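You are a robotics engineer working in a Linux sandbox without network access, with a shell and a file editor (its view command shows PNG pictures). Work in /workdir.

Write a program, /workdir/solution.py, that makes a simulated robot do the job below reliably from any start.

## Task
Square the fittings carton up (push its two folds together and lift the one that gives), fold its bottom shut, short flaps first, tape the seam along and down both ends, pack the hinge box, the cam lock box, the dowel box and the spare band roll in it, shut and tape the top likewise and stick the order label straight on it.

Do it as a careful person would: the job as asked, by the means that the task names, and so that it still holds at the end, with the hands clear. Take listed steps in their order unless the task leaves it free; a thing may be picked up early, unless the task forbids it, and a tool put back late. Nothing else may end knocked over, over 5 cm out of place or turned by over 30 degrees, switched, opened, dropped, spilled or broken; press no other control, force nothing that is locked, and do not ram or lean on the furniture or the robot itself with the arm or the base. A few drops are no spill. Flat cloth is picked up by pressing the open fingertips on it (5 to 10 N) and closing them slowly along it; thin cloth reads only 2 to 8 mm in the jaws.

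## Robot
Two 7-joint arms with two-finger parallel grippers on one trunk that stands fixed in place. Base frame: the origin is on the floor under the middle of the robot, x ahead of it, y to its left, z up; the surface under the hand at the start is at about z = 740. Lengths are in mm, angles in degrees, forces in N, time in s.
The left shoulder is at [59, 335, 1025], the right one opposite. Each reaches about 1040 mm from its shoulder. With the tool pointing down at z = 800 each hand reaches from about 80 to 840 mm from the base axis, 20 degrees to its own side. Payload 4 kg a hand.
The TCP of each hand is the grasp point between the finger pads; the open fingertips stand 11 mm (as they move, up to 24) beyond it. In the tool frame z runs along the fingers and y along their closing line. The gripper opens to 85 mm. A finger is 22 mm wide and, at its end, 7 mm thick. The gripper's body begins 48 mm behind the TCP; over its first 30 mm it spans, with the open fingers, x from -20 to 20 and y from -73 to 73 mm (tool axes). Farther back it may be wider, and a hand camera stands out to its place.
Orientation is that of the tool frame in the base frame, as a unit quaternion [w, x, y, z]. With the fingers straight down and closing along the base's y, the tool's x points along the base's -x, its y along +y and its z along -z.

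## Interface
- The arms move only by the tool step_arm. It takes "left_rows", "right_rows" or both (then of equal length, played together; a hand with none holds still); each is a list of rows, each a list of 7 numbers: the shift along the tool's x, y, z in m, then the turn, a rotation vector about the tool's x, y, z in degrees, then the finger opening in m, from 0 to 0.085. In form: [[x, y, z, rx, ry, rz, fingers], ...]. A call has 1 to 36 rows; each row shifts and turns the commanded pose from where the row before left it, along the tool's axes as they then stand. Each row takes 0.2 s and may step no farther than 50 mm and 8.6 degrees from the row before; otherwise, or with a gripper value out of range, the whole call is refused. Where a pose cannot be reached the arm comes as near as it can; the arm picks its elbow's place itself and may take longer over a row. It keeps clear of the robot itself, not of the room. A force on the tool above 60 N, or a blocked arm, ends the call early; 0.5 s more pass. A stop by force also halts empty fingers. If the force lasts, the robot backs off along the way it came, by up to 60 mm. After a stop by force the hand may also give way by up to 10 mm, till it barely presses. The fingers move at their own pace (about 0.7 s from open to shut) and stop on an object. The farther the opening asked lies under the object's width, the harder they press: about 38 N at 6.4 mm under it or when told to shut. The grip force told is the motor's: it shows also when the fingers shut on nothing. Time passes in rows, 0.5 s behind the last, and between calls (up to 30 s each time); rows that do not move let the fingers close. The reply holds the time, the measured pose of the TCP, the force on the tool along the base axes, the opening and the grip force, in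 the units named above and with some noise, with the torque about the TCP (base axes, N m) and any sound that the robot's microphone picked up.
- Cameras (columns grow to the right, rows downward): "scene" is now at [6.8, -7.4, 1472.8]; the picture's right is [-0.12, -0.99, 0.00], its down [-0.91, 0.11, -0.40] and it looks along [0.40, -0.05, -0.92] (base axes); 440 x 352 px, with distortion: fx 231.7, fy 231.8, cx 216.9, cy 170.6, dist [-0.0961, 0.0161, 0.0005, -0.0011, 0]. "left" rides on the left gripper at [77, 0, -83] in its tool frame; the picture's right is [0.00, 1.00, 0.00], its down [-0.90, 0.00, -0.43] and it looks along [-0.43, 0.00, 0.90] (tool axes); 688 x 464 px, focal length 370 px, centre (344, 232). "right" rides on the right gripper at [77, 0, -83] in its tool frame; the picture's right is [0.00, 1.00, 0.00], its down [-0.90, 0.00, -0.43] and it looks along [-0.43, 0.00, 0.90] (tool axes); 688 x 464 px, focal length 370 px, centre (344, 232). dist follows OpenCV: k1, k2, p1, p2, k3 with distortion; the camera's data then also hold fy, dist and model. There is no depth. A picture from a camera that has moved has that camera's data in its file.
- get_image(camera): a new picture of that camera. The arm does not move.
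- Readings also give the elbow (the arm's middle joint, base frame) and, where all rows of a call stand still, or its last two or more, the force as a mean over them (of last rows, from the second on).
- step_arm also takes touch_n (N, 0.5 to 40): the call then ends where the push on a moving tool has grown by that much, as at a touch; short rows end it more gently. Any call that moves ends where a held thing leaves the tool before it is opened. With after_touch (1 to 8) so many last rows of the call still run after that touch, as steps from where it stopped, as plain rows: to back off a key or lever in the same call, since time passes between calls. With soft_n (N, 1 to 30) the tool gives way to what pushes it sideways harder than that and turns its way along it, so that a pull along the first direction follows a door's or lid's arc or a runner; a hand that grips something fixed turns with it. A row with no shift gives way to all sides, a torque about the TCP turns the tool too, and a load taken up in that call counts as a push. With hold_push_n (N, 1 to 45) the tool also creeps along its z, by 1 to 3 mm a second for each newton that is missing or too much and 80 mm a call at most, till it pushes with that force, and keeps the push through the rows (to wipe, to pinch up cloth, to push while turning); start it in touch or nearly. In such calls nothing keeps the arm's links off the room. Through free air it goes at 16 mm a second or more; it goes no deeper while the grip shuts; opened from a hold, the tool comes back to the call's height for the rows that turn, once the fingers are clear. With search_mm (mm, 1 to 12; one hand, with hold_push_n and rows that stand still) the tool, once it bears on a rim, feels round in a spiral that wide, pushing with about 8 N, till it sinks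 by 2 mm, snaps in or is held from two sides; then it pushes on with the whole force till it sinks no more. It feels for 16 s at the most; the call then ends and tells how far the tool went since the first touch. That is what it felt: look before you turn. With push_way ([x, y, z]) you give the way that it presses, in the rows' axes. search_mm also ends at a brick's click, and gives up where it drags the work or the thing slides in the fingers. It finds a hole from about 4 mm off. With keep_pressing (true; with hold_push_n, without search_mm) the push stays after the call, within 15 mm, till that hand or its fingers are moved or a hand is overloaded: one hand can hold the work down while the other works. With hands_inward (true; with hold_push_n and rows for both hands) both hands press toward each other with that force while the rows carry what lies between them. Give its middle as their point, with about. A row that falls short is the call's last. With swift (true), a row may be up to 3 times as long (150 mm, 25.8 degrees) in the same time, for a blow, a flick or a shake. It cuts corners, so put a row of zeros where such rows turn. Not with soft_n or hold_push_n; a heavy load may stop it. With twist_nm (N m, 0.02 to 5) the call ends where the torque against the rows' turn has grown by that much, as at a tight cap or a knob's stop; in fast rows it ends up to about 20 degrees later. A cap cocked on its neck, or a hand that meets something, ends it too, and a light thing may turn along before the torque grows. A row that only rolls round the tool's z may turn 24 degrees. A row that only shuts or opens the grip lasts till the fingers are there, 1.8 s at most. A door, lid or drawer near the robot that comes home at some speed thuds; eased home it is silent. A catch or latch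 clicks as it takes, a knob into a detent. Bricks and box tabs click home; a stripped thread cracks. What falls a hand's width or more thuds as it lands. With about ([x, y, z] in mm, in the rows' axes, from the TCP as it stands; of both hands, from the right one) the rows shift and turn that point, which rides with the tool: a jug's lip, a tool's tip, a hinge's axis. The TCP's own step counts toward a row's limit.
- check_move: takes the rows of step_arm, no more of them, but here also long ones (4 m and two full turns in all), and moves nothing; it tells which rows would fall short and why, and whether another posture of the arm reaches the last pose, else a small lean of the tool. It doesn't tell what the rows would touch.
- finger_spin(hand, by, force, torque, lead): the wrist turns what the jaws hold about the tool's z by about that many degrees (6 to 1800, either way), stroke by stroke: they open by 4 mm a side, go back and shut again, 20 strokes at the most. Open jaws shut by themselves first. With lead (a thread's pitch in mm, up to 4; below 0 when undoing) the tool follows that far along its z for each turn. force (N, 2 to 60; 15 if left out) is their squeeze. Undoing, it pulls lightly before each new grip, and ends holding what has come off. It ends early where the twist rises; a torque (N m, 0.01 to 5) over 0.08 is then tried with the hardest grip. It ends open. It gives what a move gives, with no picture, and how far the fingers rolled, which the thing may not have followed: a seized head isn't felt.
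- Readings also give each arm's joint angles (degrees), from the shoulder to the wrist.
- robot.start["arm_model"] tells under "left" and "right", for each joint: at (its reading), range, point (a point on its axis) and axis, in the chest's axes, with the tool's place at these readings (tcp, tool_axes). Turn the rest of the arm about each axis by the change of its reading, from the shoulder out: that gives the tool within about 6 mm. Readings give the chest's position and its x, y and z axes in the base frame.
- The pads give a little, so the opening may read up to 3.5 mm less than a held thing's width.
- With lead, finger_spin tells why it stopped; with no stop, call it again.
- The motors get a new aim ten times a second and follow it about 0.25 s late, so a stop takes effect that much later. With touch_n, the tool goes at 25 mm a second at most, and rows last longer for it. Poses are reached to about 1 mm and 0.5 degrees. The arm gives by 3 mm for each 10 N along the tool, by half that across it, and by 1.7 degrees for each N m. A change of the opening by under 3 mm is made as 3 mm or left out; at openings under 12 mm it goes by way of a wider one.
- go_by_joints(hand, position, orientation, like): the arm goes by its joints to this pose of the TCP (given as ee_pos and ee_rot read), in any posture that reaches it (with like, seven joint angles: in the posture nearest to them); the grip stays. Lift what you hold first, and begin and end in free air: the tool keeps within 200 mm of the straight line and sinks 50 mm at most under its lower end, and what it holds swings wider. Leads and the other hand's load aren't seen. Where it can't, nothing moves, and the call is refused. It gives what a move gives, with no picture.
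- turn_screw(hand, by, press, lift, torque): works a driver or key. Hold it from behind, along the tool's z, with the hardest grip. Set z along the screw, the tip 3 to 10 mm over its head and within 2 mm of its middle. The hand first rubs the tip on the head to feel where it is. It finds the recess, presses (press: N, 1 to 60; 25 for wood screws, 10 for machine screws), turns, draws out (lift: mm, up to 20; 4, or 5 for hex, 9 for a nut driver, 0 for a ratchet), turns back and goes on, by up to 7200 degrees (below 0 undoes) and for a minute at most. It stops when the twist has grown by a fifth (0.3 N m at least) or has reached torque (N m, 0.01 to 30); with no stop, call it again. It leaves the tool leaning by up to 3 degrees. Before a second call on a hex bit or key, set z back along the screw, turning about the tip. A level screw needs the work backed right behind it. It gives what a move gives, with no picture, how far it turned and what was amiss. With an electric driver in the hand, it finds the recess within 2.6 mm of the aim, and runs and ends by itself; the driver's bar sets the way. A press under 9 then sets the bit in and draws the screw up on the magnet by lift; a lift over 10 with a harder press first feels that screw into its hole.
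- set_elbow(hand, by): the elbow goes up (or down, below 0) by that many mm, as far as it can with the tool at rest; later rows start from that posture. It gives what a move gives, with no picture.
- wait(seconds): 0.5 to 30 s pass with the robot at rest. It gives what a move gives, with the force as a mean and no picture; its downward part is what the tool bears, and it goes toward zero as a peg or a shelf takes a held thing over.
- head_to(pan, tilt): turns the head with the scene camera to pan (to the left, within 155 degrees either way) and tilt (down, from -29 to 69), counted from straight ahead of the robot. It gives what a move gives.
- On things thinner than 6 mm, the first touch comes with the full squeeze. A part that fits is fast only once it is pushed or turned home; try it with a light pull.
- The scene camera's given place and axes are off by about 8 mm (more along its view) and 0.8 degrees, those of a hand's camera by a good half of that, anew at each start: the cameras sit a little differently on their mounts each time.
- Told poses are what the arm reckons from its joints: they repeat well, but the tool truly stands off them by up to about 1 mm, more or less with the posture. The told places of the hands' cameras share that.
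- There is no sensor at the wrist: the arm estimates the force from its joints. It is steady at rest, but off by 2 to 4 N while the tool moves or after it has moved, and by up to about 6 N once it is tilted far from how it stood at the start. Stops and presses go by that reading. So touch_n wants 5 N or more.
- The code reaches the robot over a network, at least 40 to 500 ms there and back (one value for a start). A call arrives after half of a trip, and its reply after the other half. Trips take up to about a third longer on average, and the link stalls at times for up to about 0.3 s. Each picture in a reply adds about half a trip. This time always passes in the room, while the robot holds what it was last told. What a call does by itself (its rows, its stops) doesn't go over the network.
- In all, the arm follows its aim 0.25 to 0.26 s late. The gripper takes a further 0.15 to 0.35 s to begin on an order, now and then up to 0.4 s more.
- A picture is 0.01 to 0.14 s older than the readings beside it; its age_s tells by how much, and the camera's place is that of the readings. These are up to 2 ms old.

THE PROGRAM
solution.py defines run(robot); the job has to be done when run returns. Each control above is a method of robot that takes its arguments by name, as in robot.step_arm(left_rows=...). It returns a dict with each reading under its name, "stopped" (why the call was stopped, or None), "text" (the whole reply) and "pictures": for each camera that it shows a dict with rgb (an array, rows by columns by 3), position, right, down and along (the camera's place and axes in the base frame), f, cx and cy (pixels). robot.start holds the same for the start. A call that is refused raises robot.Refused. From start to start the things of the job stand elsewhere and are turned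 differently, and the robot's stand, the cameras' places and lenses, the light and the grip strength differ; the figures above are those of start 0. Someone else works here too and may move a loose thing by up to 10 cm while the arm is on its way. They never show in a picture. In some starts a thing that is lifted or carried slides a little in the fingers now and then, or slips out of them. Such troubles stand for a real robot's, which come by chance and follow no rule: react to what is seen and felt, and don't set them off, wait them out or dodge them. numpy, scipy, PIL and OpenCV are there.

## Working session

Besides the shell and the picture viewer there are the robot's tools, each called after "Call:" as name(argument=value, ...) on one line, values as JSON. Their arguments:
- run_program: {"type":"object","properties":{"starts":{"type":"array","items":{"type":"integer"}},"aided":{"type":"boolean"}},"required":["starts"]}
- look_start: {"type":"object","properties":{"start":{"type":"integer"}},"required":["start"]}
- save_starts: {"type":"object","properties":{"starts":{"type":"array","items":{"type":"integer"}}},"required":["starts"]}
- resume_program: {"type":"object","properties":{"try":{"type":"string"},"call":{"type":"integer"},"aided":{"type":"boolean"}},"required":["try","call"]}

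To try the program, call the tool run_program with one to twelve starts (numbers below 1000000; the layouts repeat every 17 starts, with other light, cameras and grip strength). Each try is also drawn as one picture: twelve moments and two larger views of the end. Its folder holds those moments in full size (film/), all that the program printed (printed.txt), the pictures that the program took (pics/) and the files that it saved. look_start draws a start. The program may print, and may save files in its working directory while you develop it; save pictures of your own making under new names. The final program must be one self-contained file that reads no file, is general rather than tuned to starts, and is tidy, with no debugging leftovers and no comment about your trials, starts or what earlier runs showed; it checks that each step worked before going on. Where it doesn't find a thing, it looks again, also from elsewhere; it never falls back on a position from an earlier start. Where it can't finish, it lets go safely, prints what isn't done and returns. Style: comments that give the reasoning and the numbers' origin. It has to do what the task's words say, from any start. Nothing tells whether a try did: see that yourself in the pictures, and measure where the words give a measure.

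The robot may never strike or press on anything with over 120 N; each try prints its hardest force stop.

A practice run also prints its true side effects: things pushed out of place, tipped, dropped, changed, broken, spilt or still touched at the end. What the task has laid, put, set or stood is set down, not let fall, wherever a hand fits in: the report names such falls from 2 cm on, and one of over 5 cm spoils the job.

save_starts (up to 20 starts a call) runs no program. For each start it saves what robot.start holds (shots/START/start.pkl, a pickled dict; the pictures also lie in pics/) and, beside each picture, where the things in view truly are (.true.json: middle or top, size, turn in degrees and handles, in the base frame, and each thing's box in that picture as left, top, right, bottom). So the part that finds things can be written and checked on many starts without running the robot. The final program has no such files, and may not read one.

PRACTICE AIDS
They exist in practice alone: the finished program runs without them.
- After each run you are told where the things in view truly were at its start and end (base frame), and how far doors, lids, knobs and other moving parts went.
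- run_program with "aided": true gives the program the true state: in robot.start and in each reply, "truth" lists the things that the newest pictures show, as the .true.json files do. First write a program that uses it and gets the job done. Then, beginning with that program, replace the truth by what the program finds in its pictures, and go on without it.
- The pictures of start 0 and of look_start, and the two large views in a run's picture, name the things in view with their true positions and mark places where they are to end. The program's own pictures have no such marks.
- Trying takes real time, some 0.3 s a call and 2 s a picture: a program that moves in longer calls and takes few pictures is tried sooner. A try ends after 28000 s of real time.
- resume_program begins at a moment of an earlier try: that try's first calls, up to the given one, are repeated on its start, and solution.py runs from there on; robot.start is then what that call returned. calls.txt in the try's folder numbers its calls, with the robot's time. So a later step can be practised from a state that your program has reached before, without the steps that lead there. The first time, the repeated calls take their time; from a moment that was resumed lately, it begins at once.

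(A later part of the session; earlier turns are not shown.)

```bash
cd /workdir && sed -n 1,470p src/skills.py
```

```text
# ---------------------------------------------------------------- looking about

def park(body, eyes, *hands):
    """Up and out to the hand's own side, with the camera to the front."""
    middle = (eyes.left + eyes.right) / 4
    body.fly(**{h: (vec(500, middle + SIDE[h] * 360, 1080), frame(leaning(X, 20), X)) for h in hands})


def views_from(body, eyes, **poses):
    with suppress(FellShort):       # a picture tells from where it was taken
        body.fly(**{h: body.arm[h].within_reach(pose) for h, pose in poses.items()})
    return [eyes.view(h) for h in poses]


def vantages(body, eyes):
    """Views down on the table, from one pair of places after another."""
    for ahead, aside in ((230, 370), (200, 170), (370, 280), (90, 280)):
        eye = {h: vec(eyes.front + ahead, (eyes.left + eyes.right) / 2 + SIDE[h] * aside, TABLE + 450)
               for h in HANDS if h not in body.carrying}
        yield views_from(body, eyes, **{h: eye_pose(e, e - Z - SIDE[h] * .15 * Y, X) for h, e in eye.items()}) + [eyes.view(SCENE)]


def find(body, eyes, *names):
    """Looks for these things all over the table. Returns those that are not found."""
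    for views in vantages(body, eyes):
        names = [name for name in names if eyes.see(name, views) < LIKELY]
        if not names:
            break
    return [name for name in names if name not in eyes.place or look_over(body, eyes, name) < (LIKELY if name in GOODS else SEEN)]


def look_over(body, eyes, name):
    """A look from straight above with the nearer hand, which tells a thing's turn best."""
    point = eyes.place[name].middle
    hand = LEFT if point[1] > 60 else RIGHT
    return eyes.see(name, views_from(body, eyes, **{hand: eye_pose(point + 380 * Z, point, X)}))


def approach(body, eyes, name, hover, *cameras, close=None):
    """Someone may move a thing while the arm is on its way. So this flies to the poses that hover gives for its place
    and looks; if there is close, it goes on to those poses and looks again. Returns the place."""
    doubted = False
    for _ in range(4):
        before = eyes.place[name]
        body.fly(**hover(before))
        expect(eyes.look(name, *cameras), f'the {name} is not as expected')
        place, back = eyes.place[name], dict(body.aim)
        if place.near(before, 20, 10):
            if not close:
                return place
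            poses = close(place)
            body.move(mm=25, **poses)
            if doubted or eyes.unmoved(name, *cameras):
                return place
            doubted = True
            body.move(**{h: back[h] for h in poses})
    raise Trouble(f'the {name} does not stay in its place')


def survey(body, eyes):
    """Finds the table and the flat carton, and with the carton the errors of the cameras."""
    body.call('head_to', pan=0, tilt=52)
    body.shift(left=50 * Z, right=50 * Z)
    park(body, eyes, *HANDS)
    scene = eyes.view(SCENE)
    eyes.find_table(scene)
    expect(eyes.see(CARTON, [scene]) or not find(body, eyes, CARTON), 'the carton is not in sight')
    middle = eyes.place[CARTON].middle
    # Two views a hand, rolled a quarter turn apart, tell a camera's shift from its turn.
    views = views_from(body, eyes, **{h: eye_pose(middle + (-30, 130 * s, 440), middle + (-30, 100 * s, 0), X)
                                      for h, s in SIDE.items()})
    views += views_from(body, eyes, **{h: eye_pose(middle + (-100, 260 * s, 380), middle + (0, 60 * s, 0), s * Y)
                                       for h, s in SIDE.items()})
    expect(eyes.calibrate([scene, *views]), 'the views of the carton do not agree')
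    eyes.find_table(scene)


# ---------------------------------------------------------------- squaring the carton up

ALONG = -30     # where the fingers meet the folds: toward the robot, but wholly on the walls
SLIDE = 70      # the carton slides this far to the right as it rises, away from the goods


def drag_poses(flat, gap):
    """Shut fingertips on top of the flat carton; its left side lies a little lower."""
    return {h: by_tip(flat.at(-115 * s, ALONG + 10, gap + 11 - 1.5 * s), frame(leaning(flat.w, 15), flat.w))
            for h, s in SIDE.items()}


def drag(body, eyes, goal):
    """Shifts the flat carton, and turns it once it is clear of its neighbours."""
    def hover(flat):
        return {h: [body.arm[h].within_reach(drag_poses(flat, 200)[h]), drag_poses(flat, 0)[h]] for h in HANDS}

    flat = approach(body, eyes, CARTON, hover, *HANDS, SCENE, close=lambda flat: drag_poses(flat, 55))
    body.feel(**drag_poses(flat, 12))
    body.move(mm=5, rest=2, **drag_poses(flat, -7))
    way = [drag_poses(goal.but(yaw=yaw), -7) for yaw in np.linspace(flat.yaw, goal.yaw, 5)]
    body.move(mm=10, deg=4, **{h: [poses[h] for poses in way] for h in HANDS})
    body.move(mm=20, **drag_poses(goal, 40))
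    body.shift(left=100 * Z, right=100 * Z)
    eyes.note(CARTON, goal)


def fold_poses(flat):
    """Shut fingertips at the two folds. Flat finger faces would lock both layers in dead centre,
    so they lean, and a corner meets the lower layer on the left and the upper one on the right."""
    return (by_tip(flat.at(-203, ALONG, 2), frame(leaning(flat.u, 10), flat.w)),
            by_tip(flat.at(202, ALONG, 8), frame(leaning(-flat.u, 10), flat.w)))


def squared(flat):
    """Where the carton lies once it is square: its lower wall has not moved but for the slide."""
    return Place(*flat.at(SLIDE - 76)[:2], ON_SIDE, flat.yaw)


def square_up(body, eyes):
    """Squeezes the folds and lifts the right one on its arc."""
    def hover(flat):
        left, right = fold_poses(flat)
        return {LEFT: [body.arm[LEFT].within_reach(shifted(left, 200 * Z)), left],
                RIGHT: [body.arm[RIGHT].within_reach(shifted(right, 200 * Z)), right, shifted(right, 140 * Z - 150 * flat.u)]}

    def close(flat):
        expect(min(hand_gap(pose, eyes.others(CARTON)) for pose in fold_poses(flat)) > -2, 'there is no room at the folds')
        return {h: shifted(pose, 65 * Z) for h, pose in zip(HANDS, fold_poses(flat))}

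    flat = approach(body, eyes, CARTON, hover, *HANDS, SCENE, close=close)
    u, (left, right) = flat.u, fold_poses(flat)
    body.feel(left=shifted(left, 4 * Z), right=shifted(right, 4 * Z))
    body.move(left=left, right=right)
    body.shift(left=28 * u, right=-28 * u, mm=3, rest=2)
    tips = {h: body.pose(h)[0] + body.aim[h][1][:, 2] * tip_length(0) for h in HANDS}
    expect(abs((tips[RIGHT] - tips[LEFT]) @ u - 381) < 9, 'the fingers did not meet the folds')
    hub = tips[RIGHT] - 150 * (cos(2) * u + sin(2) * Z)

    def poses(angle):
        press = np.interp(angle, [10, 30, 50, 80], [16, 4, 2, 1])       # the squeeze fades as the fold gives
        short = np.interp(angle, [45, 80], [0, 5])                      # the finger rolls onto the corner
        lean = np.interp(angle, [20, 85], [10, 33])                     # clear of the rising left wall
        slide = np.interp(angle, [30, 85], [0, SLIDE]) * u
        roll = 7 * ((cos(10) - cos(lean)) * u + (sin(lean) - sin(10)) * Z)
        diagonal = unit((220 + 150 * cos(angle)) * u + 150 * sin(angle) * Z)
        arc = (150 - short) * (cos(angle) * u + sin(angle) * Z)
        tip = hub + slide + arc - press * diagonal
        tilt = next((t for t in range(0, 31) if body.arm[RIGHT].room(by_tip(tip, turned(u, t) @ right[1])) > 25), 30)
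        return (by_tip(tips[LEFT] + slide + press * u + roll, frame(leaning(u, lean), flat.w)),
                by_tip(tip + 10 * sin(tilt) * Z, turned(u, tilt) @ right[1]))

    way = [poses(a) for a in (10, 20, 30, 45, 60, 75, 85)]
    body.move(left=[p[0] for p in way], right=[p[1] for p in way], mm=8)
    body.shift(left=-25 * u + 30 * Z)
    body.shift(left=-50 * u + 170 * Z)
    crease_corners(body, squared(flat))


def crease_corners(body, box):
    """The corners spring back by 43 degrees, so they are creased that far past square. A finger on top does it:
    a push from the side would only slide the carton. The right hand keeps it up until that finger is there."""
    def on_top(angle, gap):
        top = box.at(-45 + 150 * cos(angle), ALONG / 2, HALF_WIDTH + 150 * (sin(angle) - 1) + 2 + gap)
        return by_tip(top, frame(leaning(box.u, 15), box.w))

    body.move(left=on_top(90, 40), rest=0)
    body.move(left=on_top(90, -4), mm=6, rest=2)
    expect(body.lag(LEFT)[2] > 1.5, 'the carton has not risen')
    body.shift(right=15 * Z + 6 * box.u, mm=5, rest=0)
    body.shift(right=60 * Z + 90 * box.u)
    body.move(left=[on_top(angle, -5) for angle in range(95, 136, 5)] + [on_top(135, -8)], mm=8)
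    body.wait(CREASE_TIME - 2)
    body.move(left=[on_top(angle, 0) for angle in (135, 127, 118, 109, 100, 92)] + [on_top(92, 15)], mm=8)
    body.shift(left=70 * Z - 90 * box.u)


# ---------------------------------------------------------------- carrying the carton

SPREAD = 60     # of the fingertips that hold the carton: both stay on its 96 mm wall


def wall_pose(hand, place, half, tilt, inner):
    """Fingertips on the wall that lies half from the middle, along u for the right hand and against it for the left.

    The hand leans out to clear wall and flaps, more so with its camera on the inner side, and is swung about u by tilt."""
    out, (lean, side) = -SIDE[hand] * place.u, (48, -1) if inner else (33, 1)
    down = turned(place.u, tilt) @ -Z
    R = frame(cos(lean) * down - sin(lean) * out, side * out)
    return by_tip(place.middle + half * out + 10 * side * R[:, 0], R, SPREAD)


class Carry:
    """A way for the carton between both hands, by its ends or its long walls.

    A flip lifts it and turns its near side up; otherwise it slides on the table."""

    def __init__(self, body, start, end, by_ends, flip):
        self.arm, self.half = body.arm, HALF_LENGTH if by_ends else HALF_WIDTH
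        change = wrap(end.yaw - start.yaw, 180)
        self.start = start = start.but(yaw=start.yaw + (0 if by_ends else 90)).facing(-90)     # u to the right hand
        self.end = end = end.but(yaw=start.yaw + change)
        turn = 90 if flip else 0
        way = [(start.toward(end, f), turn * f) for f in np.linspace(0, 1, 5)]
        if flip:    # the farthest corner is 146 from the middle
            way = [(start, 0)] + [(p.but(z=TABLE + 165), t) for p, t in way] + [(end.but(z=end.middle[2] - 1), turn)]
        higher = 18 if end.middle[2] < ON_SIDE else 0       # on its bottom it is so low that the hands would meet things
        self.way = [(Place(*p.middle + turned(p.u, turn - t) @ Z * higher, p.yaw), t) for p, t in way]
        # On its side the carton stays square only between fingertips that lie one over the other.
        tilts = range(30, 76, 5) if flip else (-35, 35, 45) if start.middle[2] == ON_SIDE else range(-30, 31, 10)
        self.inner, self.tilt, self.margin = {}, {}, 60
        for h, arm in body.arm.items():
            # The wrist's roll ends where the camera points at the shoulder.
            self.inner[h] = any(unit((arm.shoulder - p.middle)[:2]) @ p.u[:2] * -SIDE[h] > cos(30) for p, _ in way)
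            rooms = {tilt: arm.room(*[wall_pose(h, p, self.half, tilt - t, self.inner[h]) for p, t in self.way[:2] + self.way[-2:]])
                     for tilt in tilts}
            self.tilt[h] = max(rooms, key=lambda tilt: min(rooms[tilt], 60) - abs(tilt - turn * .6) / 3)
            self.margin = min(self.margin, rooms[self.tilt[h]])

    def poses(self, gap, part=slice(None)):
        return {h: [wall_pose(h, p, self.half + gap, self.tilt[h] - t, self.inner[h]) for p, t in self.way[part]] for h in HANDS}

    def off(self, place, height, wish):
        """Poses well out from the walls and their flaps, tilted as near to each hand's wish as the arm reaches."""
        poses = {}
        for h, arm in self.arm.items():
            options = [wall_pose(h, place.but(z=height), self.half + 48, wish[h] + change, self.inner[h])
                       for change in sorted(range(-60, 61, 10), key=abs)]
            poses[h] = arm.within_reach(max(options, key=lambda pose: min(arm.room(pose), 10)))
        return poses

    def above(self, place):
        return self.off(place, max(place.middle[2] + 175, TABLE + 245), dict.fromkeys(HANDS, 15))

    def beside(self, index):
        place, turn = self.way[index]
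        return self.off(place, place.middle[2] + 70, {h: self.tilt[h] - turn for h in HANDS})


def carry(body, eyes, end, by_ends=True, flip=False):
    """Squeezes the carton between both hands and brings it to end."""
    def hover(place):
        plan = Carry(body, place, end, by_ends, flip)
        return {h: [pose, plan.beside(0)[h]] + plan.poses(0)[h] for h, pose in plan.above(plan.start).items()}

    def squeeze(place):
        """Each hand aims 7 mm into the wall, which takes some 10 N."""
        return (body.lag(RIGHT) - body.lag(LEFT)) @ place.u

    plan = Carry(body, approach(body, eyes, CARTON, hover, *HANDS, SCENE), end, by_ends, flip)
    first, last = slice(1), slice(-1, None)
    body.feel(**{h: [pose] + plan.poses(22, first)[h] for h, pose in plan.beside(0).items()})
    # From this near only the head sees it whole.
    expect(not (eyes.look(CARTON, SCENE) and not eyes.place[CARTON].near(plan.start.but(yaw=eyes.place[CARTON].yaw), 22, 1)),
           'the carton has been moved')
    # The push spreads the fingers. They open as it comes, or the robot takes it for a grip and stops when that fades.
    body.move(mm=5, rest=0, **{h: (*poses[0][:2], SPREAD - 4) for h, poses in plan.poses(-5, first).items()})
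    body.move(mm=5, rest=3, **plan.poses(-7, first))
    expect(7 < squeeze(plan.start) < 22, 'the carton is not between the hands')
    body.move(mm=15, deg=5, rest=2, **plan.poses(-7, slice(1, None)))
    held = squeeze(plan.end)
    body.move(mm=8, **plan.poses(22, last))
    body.move(**{h: [plan.beside(-1)[h], pose] for h, pose in plan.above(plan.end).items()})
    expect(held > 5, 'the carton slipped out of the hands')


def swing(body, eyes, goal):
    """Slides and yaws the standing carton: by its ends while they point more to the sides, else by its long walls."""
    while not eyes.place[CARTON].near(goal, 25, 7):
        start = eyes.place[CARTON].facing(0)
        end = goal.but(z=start.middle[2]).facing(start.yaw)
        for change in (-133, -47, 47, 133):
            if min(start.yaw, end.yaw) + 8 < change < max(start.yaw, end.yaw) - 8:
                end = start.toward(end, (change - start.yaw) / (end.yaw - start.yaw))
        carry(body, eyes, end, abs(wrap((start.yaw + end.yaw) / 2, 180)) > 47)
        eyes.note(CARTON, end)


# ---------------------------------------------------------------- folding the flaps

CREASE_TIME = 10        # a crease held this long springs back by 40 %; longer gains nothing


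def flap_pose(hinge, inward, angle, R, radius, gap=0):
    """Fingertips on the outer face of a flap that is folded inward by angle."""
    along, face = cos(angle) * Z + sin(angle) * inward, sin(angle) * Z - cos(angle) * inward
    corner = 10.5 * abs(R[:, 0] @ face) + 6.5 * abs(R[:, 1] @ face)
    return by_tip(hinge + radius * along + (2.5 + corner + gap) * face, R)


def fold_short_flaps(body, eyes):
    """Folds both at once, as one alone would push the carton away. Creased to 130 degrees,
    just short of the goods, they come to rest near 78."""
    def pose(box, hand, angle, gap=0):
        inward = SIDE[hand] * box.facing(-90).u
        hinge = box.at(z=SHORT_HINGE) - (HALF_LENGTH - 1.5) * inward
        return flap_pose(hinge, inward, angle, frame(leaning(inward, 15), -inward), 55, gap)

    def hover(box):
        return {h: [body.arm[h].within_reach(shifted(pose(box, h, 0, 35), 100 * Z)), pose(box, h, 130)] for h in HANDS}

    box = approach(body, eyes, CARTON, hover, *HANDS, SCENE).facing(-90)
    body.feel(**{h: pose(box, h, 0, 18) for h in HANDS})
    body.move(mm=8, **{h: [pose(box, h, a) for a in range(0, 91, 15)] for h in HANDS})
    stopped = body.move(mm=5, touch=20, **{h: [pose(box, h, a) for a in (105, 118, 130)] for h in HANDS})
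    body.wait(CREASE_TIME)
    body.move(mm=8, **{h: [pose(box, h, a) for a in (115, 100, 85, 62)[2 * stopped:]] for h in HANDS})
    body.shift(**{h: 90 * Z - SIDE[h] * 70 * box.u for h in HANDS})


def fold_long_flaps(body, eyes):
    """A long flap jams on the short ones unless these lie flat, so the left hand holds them down
    for the right flap, which then holds them for the left one."""
    def hinge(box, hand):
        return box.at(-70, SIDE[hand] * (HALF_WIDTH - 1.5), LONG_HINGE)

    def on_edge(box, angle, gap=0):
        """Pressing on the flap's edge pins the light carton, where a push on its face would slide it."""
        w, press = box.w, np.interp(angle, [10, 35], [4.5, 1.5]) - gap
        point = (FLAP - press) * (cos(angle) * Z + sin(angle) * w) + 1.5 * (sin(angle) * Z - cos(angle) * w)
        return by_tip(hinge(box, RIGHT) + point, frame(leaning(w, np.interp(angle, [15, 45], [20, 40])), -w))

    def on_face(box, hand, angle, lean, radius, gap=0):
        inward = -SIDE[hand] * box.w
        return flap_pose(hinge(box, hand), inward, angle, frame(leaning(inward, lean), -box.w), radius, gap)

    def holding(box, height=0):
        return by_tip(box.at(0, 30, LONG_HINGE - 6 + height), frame(leaning(-box.w, 10), -box.w), 85)

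    def hover(box):
        box = box.facing(0)
        return {RIGHT: [shifted(on_edge(box, 0, 70), -80 * box.w), on_edge(box, 0), on_edge(box, 60)],
                LEFT: [body.arm[LEFT].within_reach(shifted(holding(box, 135), 40 * box.w)), holding(box)]}

    box = approach(body, eyes, CARTON, hover, *HANDS, SCENE).facing(0)
    body.move(left=holding(box, 100))
    body.feel(left=holding(box, 35))
    body.move(left=holding(box), mm=8)
    body.move(right=on_edge(box, 0, 20))
    body.move(right=[on_edge(box, a) for a in (0, 5, 10, 15, 20, 27, 35, 45)]
              + [on_face(box, RIGHT, a, 50, r) for a, r in ((60, 60), (75, 52), (90, 45), (101, 45))], mm=5, rest=2)
    expect(norm(body.lag(RIGHT)) < 13, 'the right long flap jams')
    body.move(left=holding(box, 105))
    body.move(left=[shifted(on_face(box, LEFT, 0, 30, 50, 25), 60 * Z), on_face(box, LEFT, 0, 30, 50, 15)])
    body.move(left=[on_face(box, LEFT, a, 30, 50) for a in (0, 15, 30, 45, 60, 75, 90, 99)], mm=8, rest=2)
    expect(norm(body.lag(LEFT)) < 13, 'the left long flap jams')
    body.wait(CREASE_TIME)
    body.shift(mm=10, **{h: 70 * Z + SIDE[h] * 40 * box.w for h in HANDS})
    body.shift(**{h: 50 * Z + SIDE[h] * 70 * box.w for h in HANDS})


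# ---------------------------------------------------------------- taping

ROLLER = vec(180, 32, 8)    # in the tool's axes, with the gun gripped just behind its roll
DOWN = -47      # of the roller under the top: half way down the ends
FAR_LEAN = 6    # of the gun on the far end; the push then points at the grip
LEAN = 80       # on the near end; the blade cuts at 39


def gun_pose(box, u, height, lean):
    """The pose that has the roller u along the seam and height over the top, with the gun nose down
    and its handle leaning toward the near end."""
    R = frame(box.w, leaning(box.u, lean))
    return box.at(u, 0, HALF_HEIGHT + height) - R @ ROLLER, R


# The roller's way in short: (u, height, lean).
TAPE_WAY = ((160, 40, 0), (145, DOWN, 0), (118, 8, 0), (40, 8, 0), (-40, 8, 25), (-105, 8, 55), (-117, -9, LEAN),
            (-117, DOWN, LEAN), (-145, DOWN, 30), (-150, 60, 20))


def beside_pose(box):
    """The left fingertips on the left flap, leaning away from the gun's path."""
    return by_tip(box.at(0, 53, HALF_HEIGHT - 2), frame(leaning(-box.w, 45), -box.w), 60)


class Grasp:
    """How a hand holds the gun: that many quarter turns round the handle from the roll's side,
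    pitched toward the nose, and set back from the roll."""

    def __init__(self, quarter=0, pitch=0, back=0):
        self.quarter, self.pitch, self.back = quarter, pitch, back
        self.axes = turned(X, 90 * quarter) @ turned(Y, pitch) @ frame(-Z, X)
        self.point = -back * X - 7.5 * self.axes[:, 2]      # the fingertips then just pass the handle

    def pose(self, gun, height=HANDLE_AXIS, pitch=0, roll=0):
        """The hand's pose for the gun at this place and in this stance."""
        R = turned(Z, gun.yaw) @ turned(Y, pitch) @ turned(X, roll)
        return gun.at(z=height) + R @ self.point, R @ self.axes

    def carrying_height(self):
        """Over the open flaps; held far back, the gun may hang its nose."""
        return 300 + 2 * self.back

    def laying(self, gun, height=0):
        """Held by the side, it is let go 40 degrees short of flat, where the hand is still clear of the table."""
        return shifted(self.pose(gun, *FallenGun.on_table(0, (0, -40, 0, 40)[self.quarter]).values), height * Z)


USUAL = Grasp()


def hold_shut(body, eyes):
    """The left fingertips, one on each long flap, hold the near end down."""
    def pose(box, height=0):
        box = box.facing(0)
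        return by_tip(box.at(-75, 0, HALF_HEIGHT - 9 + height), frame(leaning(box.u, 12), -box.u), 56)

    def hover(box):
        eye = box.at(z=330) - 260 * box.facing(0).w
        return {LEFT: [body.arm[LEFT].within_reach(pose(box, 130)), pose(box)],
                RIGHT: body.arm[RIGHT].within_reach(eye_pose(eye, box.middle, -box.facing(0).w))}

    box = approach(body, eyes, CARTON, hover, *HANDS, SCENE)
    body.move(left=pose(box, 70))
    body.move(left=pose(box), mm=8, rest=2)
    expect(4 < body.lag(LEFT)[2] < 14, 'the long flaps do not lie shut')
    return box.facing(0)


def take_gun(body, eyes):
    def hover(gun):
        return {RIGHT: [body.arm[RIGHT].within_reach((*USUAL.laying(gun, 240), 50)), USUAL.laying(gun)]}

    gun = approach(body, eyes, GUN, hover, RIGHT, close=lambda gun: {RIGHT: USUAL.laying(gun, 70)})
    body.feel(right=USUAL.laying(gun))
    body.grip(RIGHT, 0)
    expect(19 < body.opening(RIGHT) < 25, 'the handle of the tape gun is not in the fingers')
    eyes.level = np.zeros(3)
    eyes.level = gun_slide(eyes, eyes.level)    # it has not slid yet, so this much is the camera's error
    lift_gun(body, eyes, RIGHT, USUAL)


def lift_gun(body, eyes, hand, grasp):
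    body.hold(hand, GUN)
    body.grasp, pose = grasp, body.aim[hand]
    del eyes.place[GUN]
    body.move(mm=10, rest=0, **{hand: shifted(pose, 30 * Z)})
    body.move(mm=30, rest=0, **{hand: [shifted(pose, 80 * Z), body.arm[hand].within_reach(shifted(pose, grasp.carrying_height() * Z))]})


def gun_slide(eyes, otherwise):
    """How the gun lies in the right hand now, by its roll: its weight turns it a little between the pads."""
    slide = eyes.slide(RIGHT, GUN_MODEL.colour, [(ROLL - HANDLE_AXIS * Z - USUAL.point) @ USUAL.axes], (6, .1, 8), RIGHT)
    return otherwise if slide is None else slide - eyes.level


def lay_gun(body, eyes, hand, spot):
    arm, grasp = body.arm[hand], body.grasp
    body.fly(**{hand: [arm.within_reach(grasp.laying(spot, grasp.carrying_height())), grasp.laying(spot)]})
    body.move(**{hand: grasp.laying(spot, 110)})
    slide = gun_slide(eyes, np.zeros(3)) if grasp is USUAL else np.zeros(3)
    body.move(rest=0, **{hand: despite(slide, grasp.laying(spot, 40))})
    body.move(mm=5, rest=2, **{hand: despite(slide, grasp.laying(spot))})
    del body.carrying[hand]
    eyes.note(GUN, spot, GUN_MODEL)
    body.grip(hand, 50)
    off = shifted(grasp.laying(spot), -60 * body.aim[hand][1][:, 2])
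    body.move(**{hand: [off, arm.within_reach(shifted(off, 180 * Z))]})


def tape_seam(body, eyes, box):
    """Up the far end, along the seam and down the near end, where a tilt brings the blade down.

    The tape takes from about 5 N on, and 1 N m pries a weak grip open: the gun leans so that the lever stays short.
    For the same reason the roller is lifted round the corners. Returns whether it all sounded right."""
    def way(*points):
        poses = [despite(slide, gun_pose(box, *point)) for point in points]
        return [shifted(pose, -pose[1] @ bent) for pose in poses]

    def roll(normal, wanted, *points):
```

```bash
cd /workdir && sed -n 470,940p src/skills.py
```

```text
    def roll(normal, wanted, *points):
        """Rolls through the points, and takes what the hand then is held off too little or too much, in mm,
        for the gun having given in the jaws. Returns that."""
        body.move(right=way(*points), mm=4, deg=2.5, rest=2)
        miss = np.clip(wanted - (body.lag(RIGHT) - free) @ normal, -3, 3)
        bent[:] += miss * normal @ body.aim[RIGHT][1]
        return miss

    def tape_end(side, u, lean, heights):
        """Presses on an end and rolls over it, again and harder until the tape is heard to unwind, once in 20 mm."""
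        normal, (first, *others) = side * box.u, [(side * u, height, lean) for height in heights]
        for harder in range(3):
            body.heard = ''
            for _ in range(4):
                if roll(normal, 4 + harder, first) < 1:
                    break
            body.move(right=way(*others), mm=4, rest=2)
            if body.heard.count('rip') - body.heard.count('snap') >= 3:
                return True
        return False

    slide, bent = np.zeros(3), np.zeros(3)
    body.fly(right=way(*TAPE_WAY))
    slide = gun_slide(eyes, np.full(3, 99))
    expect(abs(slide[2]) < 13 and abs(slide[0]) < 15, 'the tape gun has slid in the fingers')
    body.move(right=way((150, 40, 0), (145, -30, 0)), mm=15, rest=3)
    free = body.lag(RIGHT)
    ends = tape_end(1, 117, FAR_LEAN, (-30, DOWN, -5))
    roll(Z, 5, (119, 8, 0), (117, 16, 0), (105, 15, 0), (98, 8, 0))
    roll(Z, 5, (40, 8, 0))
    # The tape now holds the flaps: the left hand makes way and pins the carton from the side.
    aside = beside_pose(box)
    body.shift(left=50 * Z)
    body.shift(left=100 * box.w)
    body.fly(left=shifted(aside, 45 * Z + 15 * box.w))
    body.move(left=shifted(aside, 20 * Z))
    body.move(left=aside, mm=6)
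    roll(Z, 5, (0, 8, 10), (-40, 8, 27))
    body.move(right=way((-80, 8, 44), (-106, 7, 52)), mm=4, deg=2.5, rest=1)
    bent[:] = 0
    body.move(right=way((-112, 18, 60), (-128, 13, 70), (-133, 0, 78), (-131, -11, LEAN)), mm=8, deg=4, rest=0)
    ends &= tape_end(-1, 121, LEAN, (-11, -28, DOWN))
    body.move(right=way((-123, DOWN, 55)), mm=8, deg=4, rest=0)
    for u, lean in ((-123, 40), (-124, 35), (-124, 30), (-122, 26)):
        body.heard = ''
        body.move(right=way((u, DOWN, lean)), mm=4, deg=2, rest=2)
        if cut := body.heard.rstrip().endswith('snap'):
            break
    body.move(right=way((-145, DOWN, 30)), mm=6)
    body.move(right=way((-150, 60, 20)))
    body.shift(left=40 * Z, mm=15)
    body.move(left=body.arm[LEFT].within_reach(shifted(aside, 110 * Z + 50 * box.w)))
    return ends and cut


def bare_seam(body, eyes):
    """The shares of the seam and of the near end's tape that show bare card, which is paler than tape."""
    def hover(box):
        box = box.facing(0)
        return {LEFT: body.arm[LEFT].within_reach(eye_pose(box.at(-210, 20, 270), box.at(-90, 0, 40), box.w))}

    box = approach(body, eyes, CARTON, hover, LEFT, SCENE).facing(0)
    view = eyes.view(LEFT)

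    def depth(points):
        r, g, b = np.moveaxis(view.read(view.rgb, view.project(box.put(np.array(points)))), -1, 0)
        return np.median((r - b) / (r + g + b + .05), axis=-1)

    card = np.median(depth([[(u, w, HALF_HEIGHT) for w in (-60, -45, 45, 60)] for u in range(-100, 101, 10)]))
    top = depth([[(u, w, HALF_HEIGHT) for w in (-12, -8, 8, 12)] for u in range(-105, 106, 5)])
    end = depth([[(-HALF_LENGTH, w, HALF_HEIGHT - down) for w in (-12, -6, 6, 12)] for down in range(6, 39, 4)])
    return np.mean(top < 1.35 * card), np.mean(end < 1.35 * card)


# ---------------------------------------------------------------- a gun that has fallen

SET_BACK = 30       # of the grip on it: clear of the plate, and with room for the other hand


def find_fallen_gun(body, eyes):
    """Two views from over it and apart tell how it lies."""
    eyes.place.pop(GUN, None)
    for k, views in enumerate(vantages(body, eyes)):
        point = eyes.reddest(views)
        if point is not None:
            hand = LEFT if point[1] > 30 else RIGHT
            park(body, eyes, *set(HANDS) - {hand})
            for side in (-1, 1):
                eye = point + 110 * side * heading(90 + 35 * k) + (-40, 0, 370)
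                views += views_from(body, eyes, **{hand: eye_pose(eye, point - 30 * X, X)})
            if eyes.see_fallen_gun(views[-3:], point):
                return
    raise Trouble('the tape gun is not in sight')


def table_gap(pose):
    return (pose[0] + hand_parts(pose[2]).reshape(-1, 3) @ pose[1].T)[:, 2].min() - TABLE


def pick_gun_up(body, eyes):
    """Takes the handle by whichever two faces and with whichever hand will do best. Returns whether it holds it."""
    gun, (height, pitch, roll) = eyes.place[GUN], eyes.model[GUN].values
    obstacles = np.vstack([eyes.others(GUN)[::2], dots(eyes.leaflet_solid())])
    own = np.vstack([dots(gun.put(s)) for s in FallenGun.turn([ROLL, PLATE, NOSE], height, pitch, roll)])
    options = []
    # The jaws right a handle that they meet askew.
    for quarter, lean, askew in product(range(4), range(-40, 41, 10), range(-30, 31, 15)):
        grasp = Grasp(quarter, lean, SET_BACK)
        grip = (*grasp.pose(gun, height, pitch, roll + askew), 46 + 10 * (quarter % 2))
        if grip[1][2, 2] < -cos(50) and (quarter != 2 or abs(lean) <= 20):
            back = shifted(grip, -50 * grip[1][:, 2])
            gap = min(table_gap(grip), hand_gap(grip, own), *[hand_gap(p, obstacles) for p in (grip, back, shifted(back, 70 * Z))])
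            cost = abs(askew) / 3 + abs(lean) / 5 + (0, 10, 20, 10)[quarter] + 30 * (1 + grip[1][2, 2])
            for hand in HANDS:
                ease = min(4 * gap, body.arm[hand].room(grip, back))
                options.append((3 * min(ease, 16) - cost - 10 * (hand == LEFT), ease, hand, grasp, grip, back))
    _, ease, hand, grasp, grip, back = max(options, key=lambda option: option[0])
    if ease < -8:
        return False
    park(body, eyes, *set(HANDS) - {hand})
    above = body.arm[hand].within_reach(shifted(back, 200 * Z))
    body.fly(**{hand: [above, back, grip]})
    if not body.move(mm=5, touch=12, **{hand: [body.arm[hand].within_reach(shifted(back, 70 * Z)), back, grip]}):
        body.grip(hand, 0)
        # The handle is 21 by 27 thick, and 41 together with the plate.
        if any(abs(body.opening(hand) - width) < 4 for width in ((22,), (28, 41))[grasp.quarter % 2]):
            lift_gun(body, eyes, hand, grasp)
            return True
        body.grip(hand, grip[2])
    body.move(mm=20, **{hand: [shifted(back, max(0, body.aim[hand][0][2] - back[0][2]) * Z), above]})
    return False


def drag_gun(body, eyes):
    """Shut fingertips press on its roll and drag it off what is in the way."""
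    roll, gun = eyes.solids(GUN)[0], np.vstack(eyes.solids(GUN))[::3]
    top, obstacles = vec(*roll.mean(0)[:2], roll[:, 2].max()), np.vstack([eyes.others(GUN)[::2], dots(eyes.leaflet_solid())])

    def freedom(by):
        gaps = [eyes.off_others(gun + f * by, GUN) for f in (.3, .6, 1)]
        return sum(min(gap, 60, 5 * gap) for gap in gaps) + 3 * min(eyes.room(top + by) - 110, 0) - norm(by) / 10

    def poses(way, lean):
        R = frame(leaning(heading(way), lean), heading(way))
        return [by_tip(top + shift, R) for shift in (140 * Z, 20 * Z, -15 * Z, by - 15 * Z, by + 140 * Z)]

    def merit(option):
        way = poses(*option[1:])
        return min(body.arm[option[0]].room(*way), 20) + 3 * min(10, *[hand_gap(p, obstacles) for p in way]) - option[2] / 10

    by = max((far * heading(way) for far in (60, 110, 160) for way in range(0, 360, 20)), key=freedom)
    hand, *option = max(product(HANDS, range(-90, 91, 30), (15, 30, 45)), key=merit)
    high, near, down, end, _ = poses(*option)
    park(body, eyes, *set(HANDS) - {hand})
    body.fly(**{hand: [body.arm[hand].within_reach(shifted(high, 100 * Z)), down, end]})
    body.feel(**{hand: [high, near]})
    if body.move(mm=5, touch=7, **{hand: shifted(down, (TABLE + 55 - top[2]) * Z)}):
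        body.shift(mm=4, rest=0, **{hand: -6 * Z})
        body.shift(mm=6, **{hand: by})
    body.shift(**{hand: 60 * Z})
    body.move(**{hand: body.arm[hand].within_reach(shifted(body.aim[hand], 200 * Z))})


def free_gun_spot(body, eyes, hand):
    """A place right of the carton where this hand can lay the gun down and the right one can take it."""
    others = np.vstack([eyes.others()[::2], dots(eyes.leaflet_solid())])

    def reach(gun):
        return min(body.arm[hand].room(body.grasp.laying(gun, 110)), body.arm[RIGHT].room(USUAL.laying(gun, 70)), 15)

    def merit(gun):
        outline = gun.put(np.vstack([ROLL[:24:2], np.linspace((-115, 0, 0), (190, -30, 0), 12)]))
        gap = min(cdist(outline[:, :2], others[:, :2]).min() - 10, eyes.room(outline[:12]).min() - 30,
                  *[hand_gap((*body.grasp.laying(gun, up), 50), others) for up in (0, 80)])
        return 2 * min(gap, 25) + min(gap, 60) / 3 + reach(gun) - abs(gun.yaw) / 10 - abs(gun.middle[0] - eyes.front - 150) / 10

    spots = [Place(*spot, TABLE, yaw) for spot in eyes.spots(35, 20) for yaw in (-60, -30, 0, 30)
             if spot[1] < eyes.place[CARTON].middle[1] - 100]
    return max(sorted(spots, key=lambda gun: min(reach(gun), 0), reverse=True)[:400], key=merit)


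def hand_gun_over(body, eyes, giver):
    """A hand that holds the gun by the plate's side lets it hang nose down, right of the carton, for the other hand."""
    taker, grasp = (set(HANDS) - {giver}).pop(), Grasp(0, -body.grasp.pitch)
    hanging = Place(550, eyes.place[CARTON].middle[1] - 220, TABLE, 90 * SIDE[taker]), 370, 90, 0
    taken = (*grasp.pose(*hanging), 50)
    body.fly(**{giver: body.grasp.pose(*hanging)})
    body.fly(**{taker: [shifted(taken, -110 * taken[1][:, 2]), taken]})
    body.feel(**{taker: taken})
    body.grip(taker, 0)
    expect(19 < body.opening(taker) < 25, f'the {taker} hand has missed the handle')
    body.hold(taker, body.carrying.pop(giver))
    body.grasp = grasp
    body.grip(giver, 50)
    body.shift(mm=15, **{giver: 110 * taken[1][:, 2]})
    park(body, eyes, giver)
    return taker


# ---------------------------------------------------------------- the goods

# Where each goes: along the carton, and in the first or second row.
SLOTS = dict(zip(GOODS, ((-47, 0), (55, 0), (-50, 1), (50, 1))))


def good_size(eyes, name):
    return np.ptp(eyes.model[name].solids(*eyes.model[name].values)[0], axis=0)


def grip_height(size):
    """Low enough for a full hold, with the fingertips still clear of the flat carton."""
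    return np.clip(size[2], 28, 36)


def pick_poses(body, eyes, name, obstacles):
    """The grip on a good that keeps off the obstacles and that the left arm reaches best, tilted no more than it must.

    Returns its gap to the obstacles, the grip, and a pose over it."""
    good, size = eyes.place[name], good_size(eyes, name)
    arm, point = body.arm[LEFT], good.but(z=eyes.solids(name)[0][:, 2].min() + grip_height(size)).middle
    away = unit((point - arm.shoulder) * vec(1, 1, 0))
    options = []
    for way in (good.u, -good.u) if size[0] > size[1] + 1 else [heading(a) for a in range(-120, 121, 30)]:
        tilted = [frame(leaning(away, tilt), way) for tilt in range(0, 31, 3)]
        R = next((R for R in tilted if arm.room((point + 55 * Z, R)) > 3), tilted[-1])
        above = arm.within_reach((point + 200 * Z, R, 85))
        strain = body.route(LEFT, above)[0]
        for spare in (26, 14):
            opening = min(85, size[1] + spare)
            gap = min(hand_gap((point + up * Z, R, opening), obstacles) for up in (0, 30, 60, 100))
            options.append((strain - 5 * min(gap, 8) - spare / 2, gap, (point, R, opening), above))
    return min(options, key=lambda option: option[0])[1:]


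def take_good(body, eyes, name):
    def hover(_):
        _, grip, above = pick_poses(body, eyes, name, eyes.others(name))
        return {LEFT: [above, grip]}

    def close(_):
        return {LEFT: shifted(pick_poses(body, eyes, name, eyes.others(name))[1], 55 * Z)}

    approach(body, eyes, name, hover, LEFT, close=close)
    grip = shifted(body.aim[LEFT], -55 * Z)
    body.feel(left=grip)
    expect(body.lag(LEFT)[2] < 5, f'the fingers came down on the {name}')
    body.grip(LEFT, good_size(eyes, name)[1] - 4)
    body.wait(.5)
    expect(body.now['left_grip_force'] > 5, f'the {name} is not in the fingers')
    body.hold(LEFT, name)
    body.move(left=[shifted(grip[:2], 55 * Z), body.arm[LEFT].within_reach(shifted(grip[:2], carrying_height(eyes) * Z))], mm=25)


def carrying_height(eyes):
    """Just over the other goods, or over the open flaps."""
    return 85 if eyes.model[CARTON] is FLAT else 220


def footprint(size):
    """Points under a good, and under the fingers that take it."""
    grid = np.mgrid[-1:1:9j, -1:1:5j, :1].reshape(3, -1).T
    return grid * size / 2, np.vstack([grid[::2] * (12, 9, 0) + side * (size[1] / 2 + 13) * Y for side in (-1, 1)])


def set_aside(body, eyes, zone):
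    """Sets the good that the left hand holds down outside the zone, where it and its neighbours can be taken again.

    Spots are filled from the front, since there may be only a strip for all four."""
    name, arm = body.carrying[LEFT], body.arm[LEFT]
    eyes.model[name] = eyes.stances[name][0] if len(eyes.model[name].values) else eyes.model[name]
    under, fingers = footprint(good_size(eyes, name))
    things = eyes.others(name)[::2]
    grips = [eyes.place[other].put(footprint(good_size(eyes, other))[1]) for other in GOODS if other in eyes.place and other != name]
    to_things, to_grips = (KDTree(points[:, :2]) for points in (things, np.vstack([things, *grips])))

    def merit(spot):
        own = spot.put(under)
        gap = min(to_grips.query(own[:, :2])[0].min() - 5, to_things.query(spot.put(fingers)[:, :2])[0].min())
        edge, reach = eyes.room(own).min(), arm.room((spot.at(z=100), frame(-Z, X)))
        return (30 * min(gap, 9) + min(gap, 20) + 3 * min(clearance(zone, own), 15) + 3 * min(edge, 0) + min(edge, 45) / 2
                + min(reach + 90, 0) * 3 + min(reach, 10) / 3 - spot.middle[0] / 15 - abs(spot.yaw) / 20)

    spots = [Place(*spot, TABLE, yaw) for spot in eyes.spots(12, 25) for yaw in (0, 90)
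             if spot[1] > eyes.place[CARTON].middle[1] + 150]
    spots.sort(key=merit)
    for _ in range(3):
        spot = spots[-1]
        eyes.note(name, spot)
        _, (point, R, opening), above = pick_poses(body, eyes, name, things)
        body.fly(left=[arm.within_reach((point + carrying_height(eyes) * Z, R)), (point, R)])
        body.move(left=arm.within_reach((point + 80 * Z, R)))
        if not body.move(left=(point + 12 * Z, R), mm=5, touch=12) and body.lag(LEFT)[2] < 6:
            break
        body.move(left=arm.within_reach((point + 85 * Z, R)))
        spots = [other for other in spots if norm(other.middle - spot.middle) > 70]
    body.move(left=(point, R), mm=5, rest=2)
    del body.carrying[LEFT]
    body.grip(LEFT, opening)
    body.move(left=[(point + 55 * Z, R), above[:2]])


def pack_pose(box, u, w, lean, height):
    """The hand fits between the flaps only with its fingers closing across the carton and its camera toward
    the middle. It is then 136 wide in 150, so it has to lean by a degree for each mm that it goes aside."""
    return box.at(u, w, FLOOR + height - box.middle[2]), frame(leaning(box.w, lean), -np.sign(u) * box.u)


def watch_pose(body, box):
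    """The right hand's camera looks into the carton from the right."""
    return body.arm[RIGHT].within_reach(eye_pose(box.middle + (-60, -270, 300), box.middle, -Y))


def put_good(body, eyes):
    """Sets the good down in its slot. The hand can't get near a long wall,
    so the first row is then pushed up to it with shut fingers."""
    name = body.carrying[LEFT]
    size, (u, row) = good_size(eyes, name), SLOTS[name]
    w, lean = (-19, -15) if row else (13, 10)
    low = grip_height(size) * cos(lean) + size[1] / 2 * abs(sin(lean))

    def hover(box):
        box = box.facing(-90)
        return {LEFT: [body.arm[LEFT].within_reach(pack_pose(box, u, 0, 0, 240)), pack_pose(box, u, 13, 10, 35),
                       pack_pose(box, u, -24, -17, 35)]}

    def pose(w, lean, height):
        return pack_pose(box, u, w, lean, height)

    box = approach(body, eyes, CARTON, hover, RIGHT, SCENE).facing(-90)
    body.move(left=pose(0, 0, 225))
    try:
        body.feel(left=pose(0, 0, max(98, low + 60)))
        # A good that has slipped in may lie in the slot: this one then goes on top of it.
        blocked = body.move(left=pose(w, lean, low + 38), mm=5, deg=3, touch=12)
        for height in (26, 14, 4, 0):
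            if not blocked:
                body.move(left=pose(w, lean, low + height), mm=5, rest=2)
                blocked = height > 4 and body.lag(LEFT)[2] > 8
        del body.carrying[LEFT], eyes.place[name]
        body.grip(LEFT, size[1] + 6)
        body.move(left=pose(w, lean, 72 + 30 * blocked), mm=8)
        if not row and not blocked:
            body.move(left=[(*pose(0, 0, 72), 0), pose(-25, -17, 68)], mm=8, deg=5)
            if not body.move(left=pose(-25, -17, 35), mm=5, touch=12):
                body.move(left=[pose(HALF_WIDTH - 3 - size[1] - 13, 8, 35), pose(0, 0, 40)], mm=5, deg=4)
    finally:
        if body.pose(LEFT)[0][2] < FLOOR + 90:
            body.move(left=pose(0, 0, 90), mm=15, rest=0)
        body.move(left=pose(0, 0, 230), mm=20)


# ---------------------------------------------------------------- the label

def label_pose(label, way, tilt, opening=0, back=0):
    """Fingertips over and under the label's near left corner, pointing off its length by way."""
    ahead = heading(label.yaw + way)
    R = frame(leaning(ahead, 90 - tilt), np.cross(ahead, Z))
    return by_tip(label.at(-28, 15) - back * R[:, 2], R, opening)


def take_label(body, eyes):
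    """The right arm is too near to lay its hand level there, so the left one reaches across.

    Returns the way that the fingers point on the label."""
    obstacles = eyes.others(LABEL)

    def best_grip(label):
        def merit(grip):
            poses = [label_pose(label, *grip, 26, back) for back in (0, 45)]
            gap = min(min(hand_gap(pose, obstacles) for pose in poses), 6)
            return min(body.arm[LEFT].room(*poses), 25) + 3 * gap - abs(grip[0] + 70) / 5 - grip[1] / 2
        return max(((way, tilt) for way in range(-90, -45, 4) for tilt in (8, 12, 16, 20, 24, 28)), key=merit)

    def hover(label):
        grip = best_grip(label)
        before = label_pose(label, *grip, 26, 45)
        return {LEFT: [body.arm[LEFT].within_reach(shifted(before, 130 * Z)), before, label_pose(label, *grip)],
                RIGHT: body.arm[RIGHT].within_reach(eye_pose(label.middle + (20, -30, 400), label.middle, X))}

    def close(label):
        return {LEFT: shifted(label_pose(label, *best_grip(label), 26, 45), 35 * Z)}

    label = approach(body, eyes, LABEL, hover, RIGHT, close=close)
    way, tilt = best_grip(label)
    body.feel(left=[label_pose(label, way, tilt, 26, 45), label_pose(label, way, tilt, 26)])
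    body.grip(LEFT, 0)
    body.hold(LEFT, LABEL)
    body.shift(left=-20 * label.u + 25 * Z, mm=3)
    body.shift(left=-40 * label.u + 120 * Z, mm=20)
    return way


def label_place(box):
    """As the leaflet shows it: in the middle of one long flap, along the seam."""
    box = box.facing(0)
    return Place(*box.at(0, 40, HALF_HEIGHT), box.yaw)


def label_spot(body, box, way):
    """The carton's place, yawed as little as lets the left hand lie level beside it."""
    def merit(goal):
        pose = label_pose(label_place(goal), way, 10)
        return min(body.arm[LEFT].room(pose, shifted(pose, 110 * Z - 100 * pose[1][:, 2])), 25) - abs(goal.yaw - box.yaw) / 2
    return max([box] + [box.but(yaw=yaw) for yaw in (-25, -35, -45, -55)], key=merit)


def dab_poses(body, label, points):
    """Shut right fingertips at points (u, w, gap) over the label, leaning away from the shoulder as far as the reach needs."""
    arm = body.arm[RIGHT]
    away = unit((label.middle - arm.shoulder) * vec(1, 1, 0) + 300 * label.w)
    lean = next((a for a in range(20, 45, 4) if arm.room(by_tip(label.at(32, 20, 20), frame(leaning(away, a), label.u))) > 25), 45)
    return [by_tip(label.at(u, w, gap + 6 * sin(lean - 20)), frame(leaning(away, lean), label.u)) for u, w, gap in points]


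def stick_label(body, eyes, way):
    """The right hand sticks the free side down, and the left one slides out."""
    def held(box, height):
        return shifted(label_pose(label_place(box), way, 10), height * Z)

    def hover(box):
        box = box.facing(0)
        return {LEFT: [held(box, 110), held(box, 9)],
                RIGHT: body.arm[RIGHT].within_reach(eye_pose(box.at(30, -110, 360), box.at(0, 30, 50), box.u))}

    box = approach(body, eyes, CARTON, hover, RIGHT, SCENE)
    place = label_place(box)
    body.move(left=held(box, 45), mm=15, rest=3)
    p, R, _ = label_pose(place, way, 0)
    slide = eyes.slide(LEFT, LABEL_MODEL.colour, [(s - p) @ R for s in LABEL_MODEL.at(place)], (6, 4, 6), RIGHT)
    if slide is None:
        raise Slipped(f'the {body.carrying.pop(LEFT)} is not in the fingers')
    low = despite(slide, held(box, 9))
    body.move(left=[shifted(low, 30 * Z), low], mm=4, rest=2)
    high, near, down = dab_poses(body, place, [(15, -15, gap) for gap in (110, 20, -5)])
    body.fly(right=[body.arm[RIGHT].within_reach(high), down])
    body.move(right=near, mm=20)
    body.move(right=down, mm=5, rest=2)
    del body.carrying[LEFT]
    body.move(left=(*shifted(low, 7 * Z)[:2], 16), rest=3)
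    body.shift(left=-45 * low[1][:, 2], mm=3)
    body.shift(left=-60 * low[1][:, 2] + 120 * Z)
    body.move(right=[near, body.arm[RIGHT].within_reach(high)], mm=15)


def find_label(body, eyes):
    """The label's place on the carton; None if it is not there."""
    def hover(box):
        return {RIGHT: body.arm[RIGHT].within_reach(eye_pose(box.at(z=380), box.middle, X))}

    place = label_place(approach(body, eyes, CARTON, hover, RIGHT, SCENE))
    view = eyes.view(RIGHT)
    found, _, share, _ = fit(LABEL_MODEL, place, [view], [view.hidden], reaches=(25, 14, 8, 4, 3))
    return found if share > SEEN else None


def press_label(body, label):
    """Dabs it on all over, with some 10 N."""
    spots = [(u, w) for w in (-20, 0, 20) for u in (32, 11, -11, -32)]
    high, *dabs = dab_poses(body, label, [(0, 0, 110)] + [(u, w, gap) for u, w in spots for gap in (14, -5, -5, 14)])
    high = body.arm[RIGHT].within_reach(high)
    body.fly(right=[high, *dabs[1::16]])
    body.move(right=dabs[0], mm=20, rest=0)
    body.move(right=dabs, mm=10)
    body.move(right=high)
```

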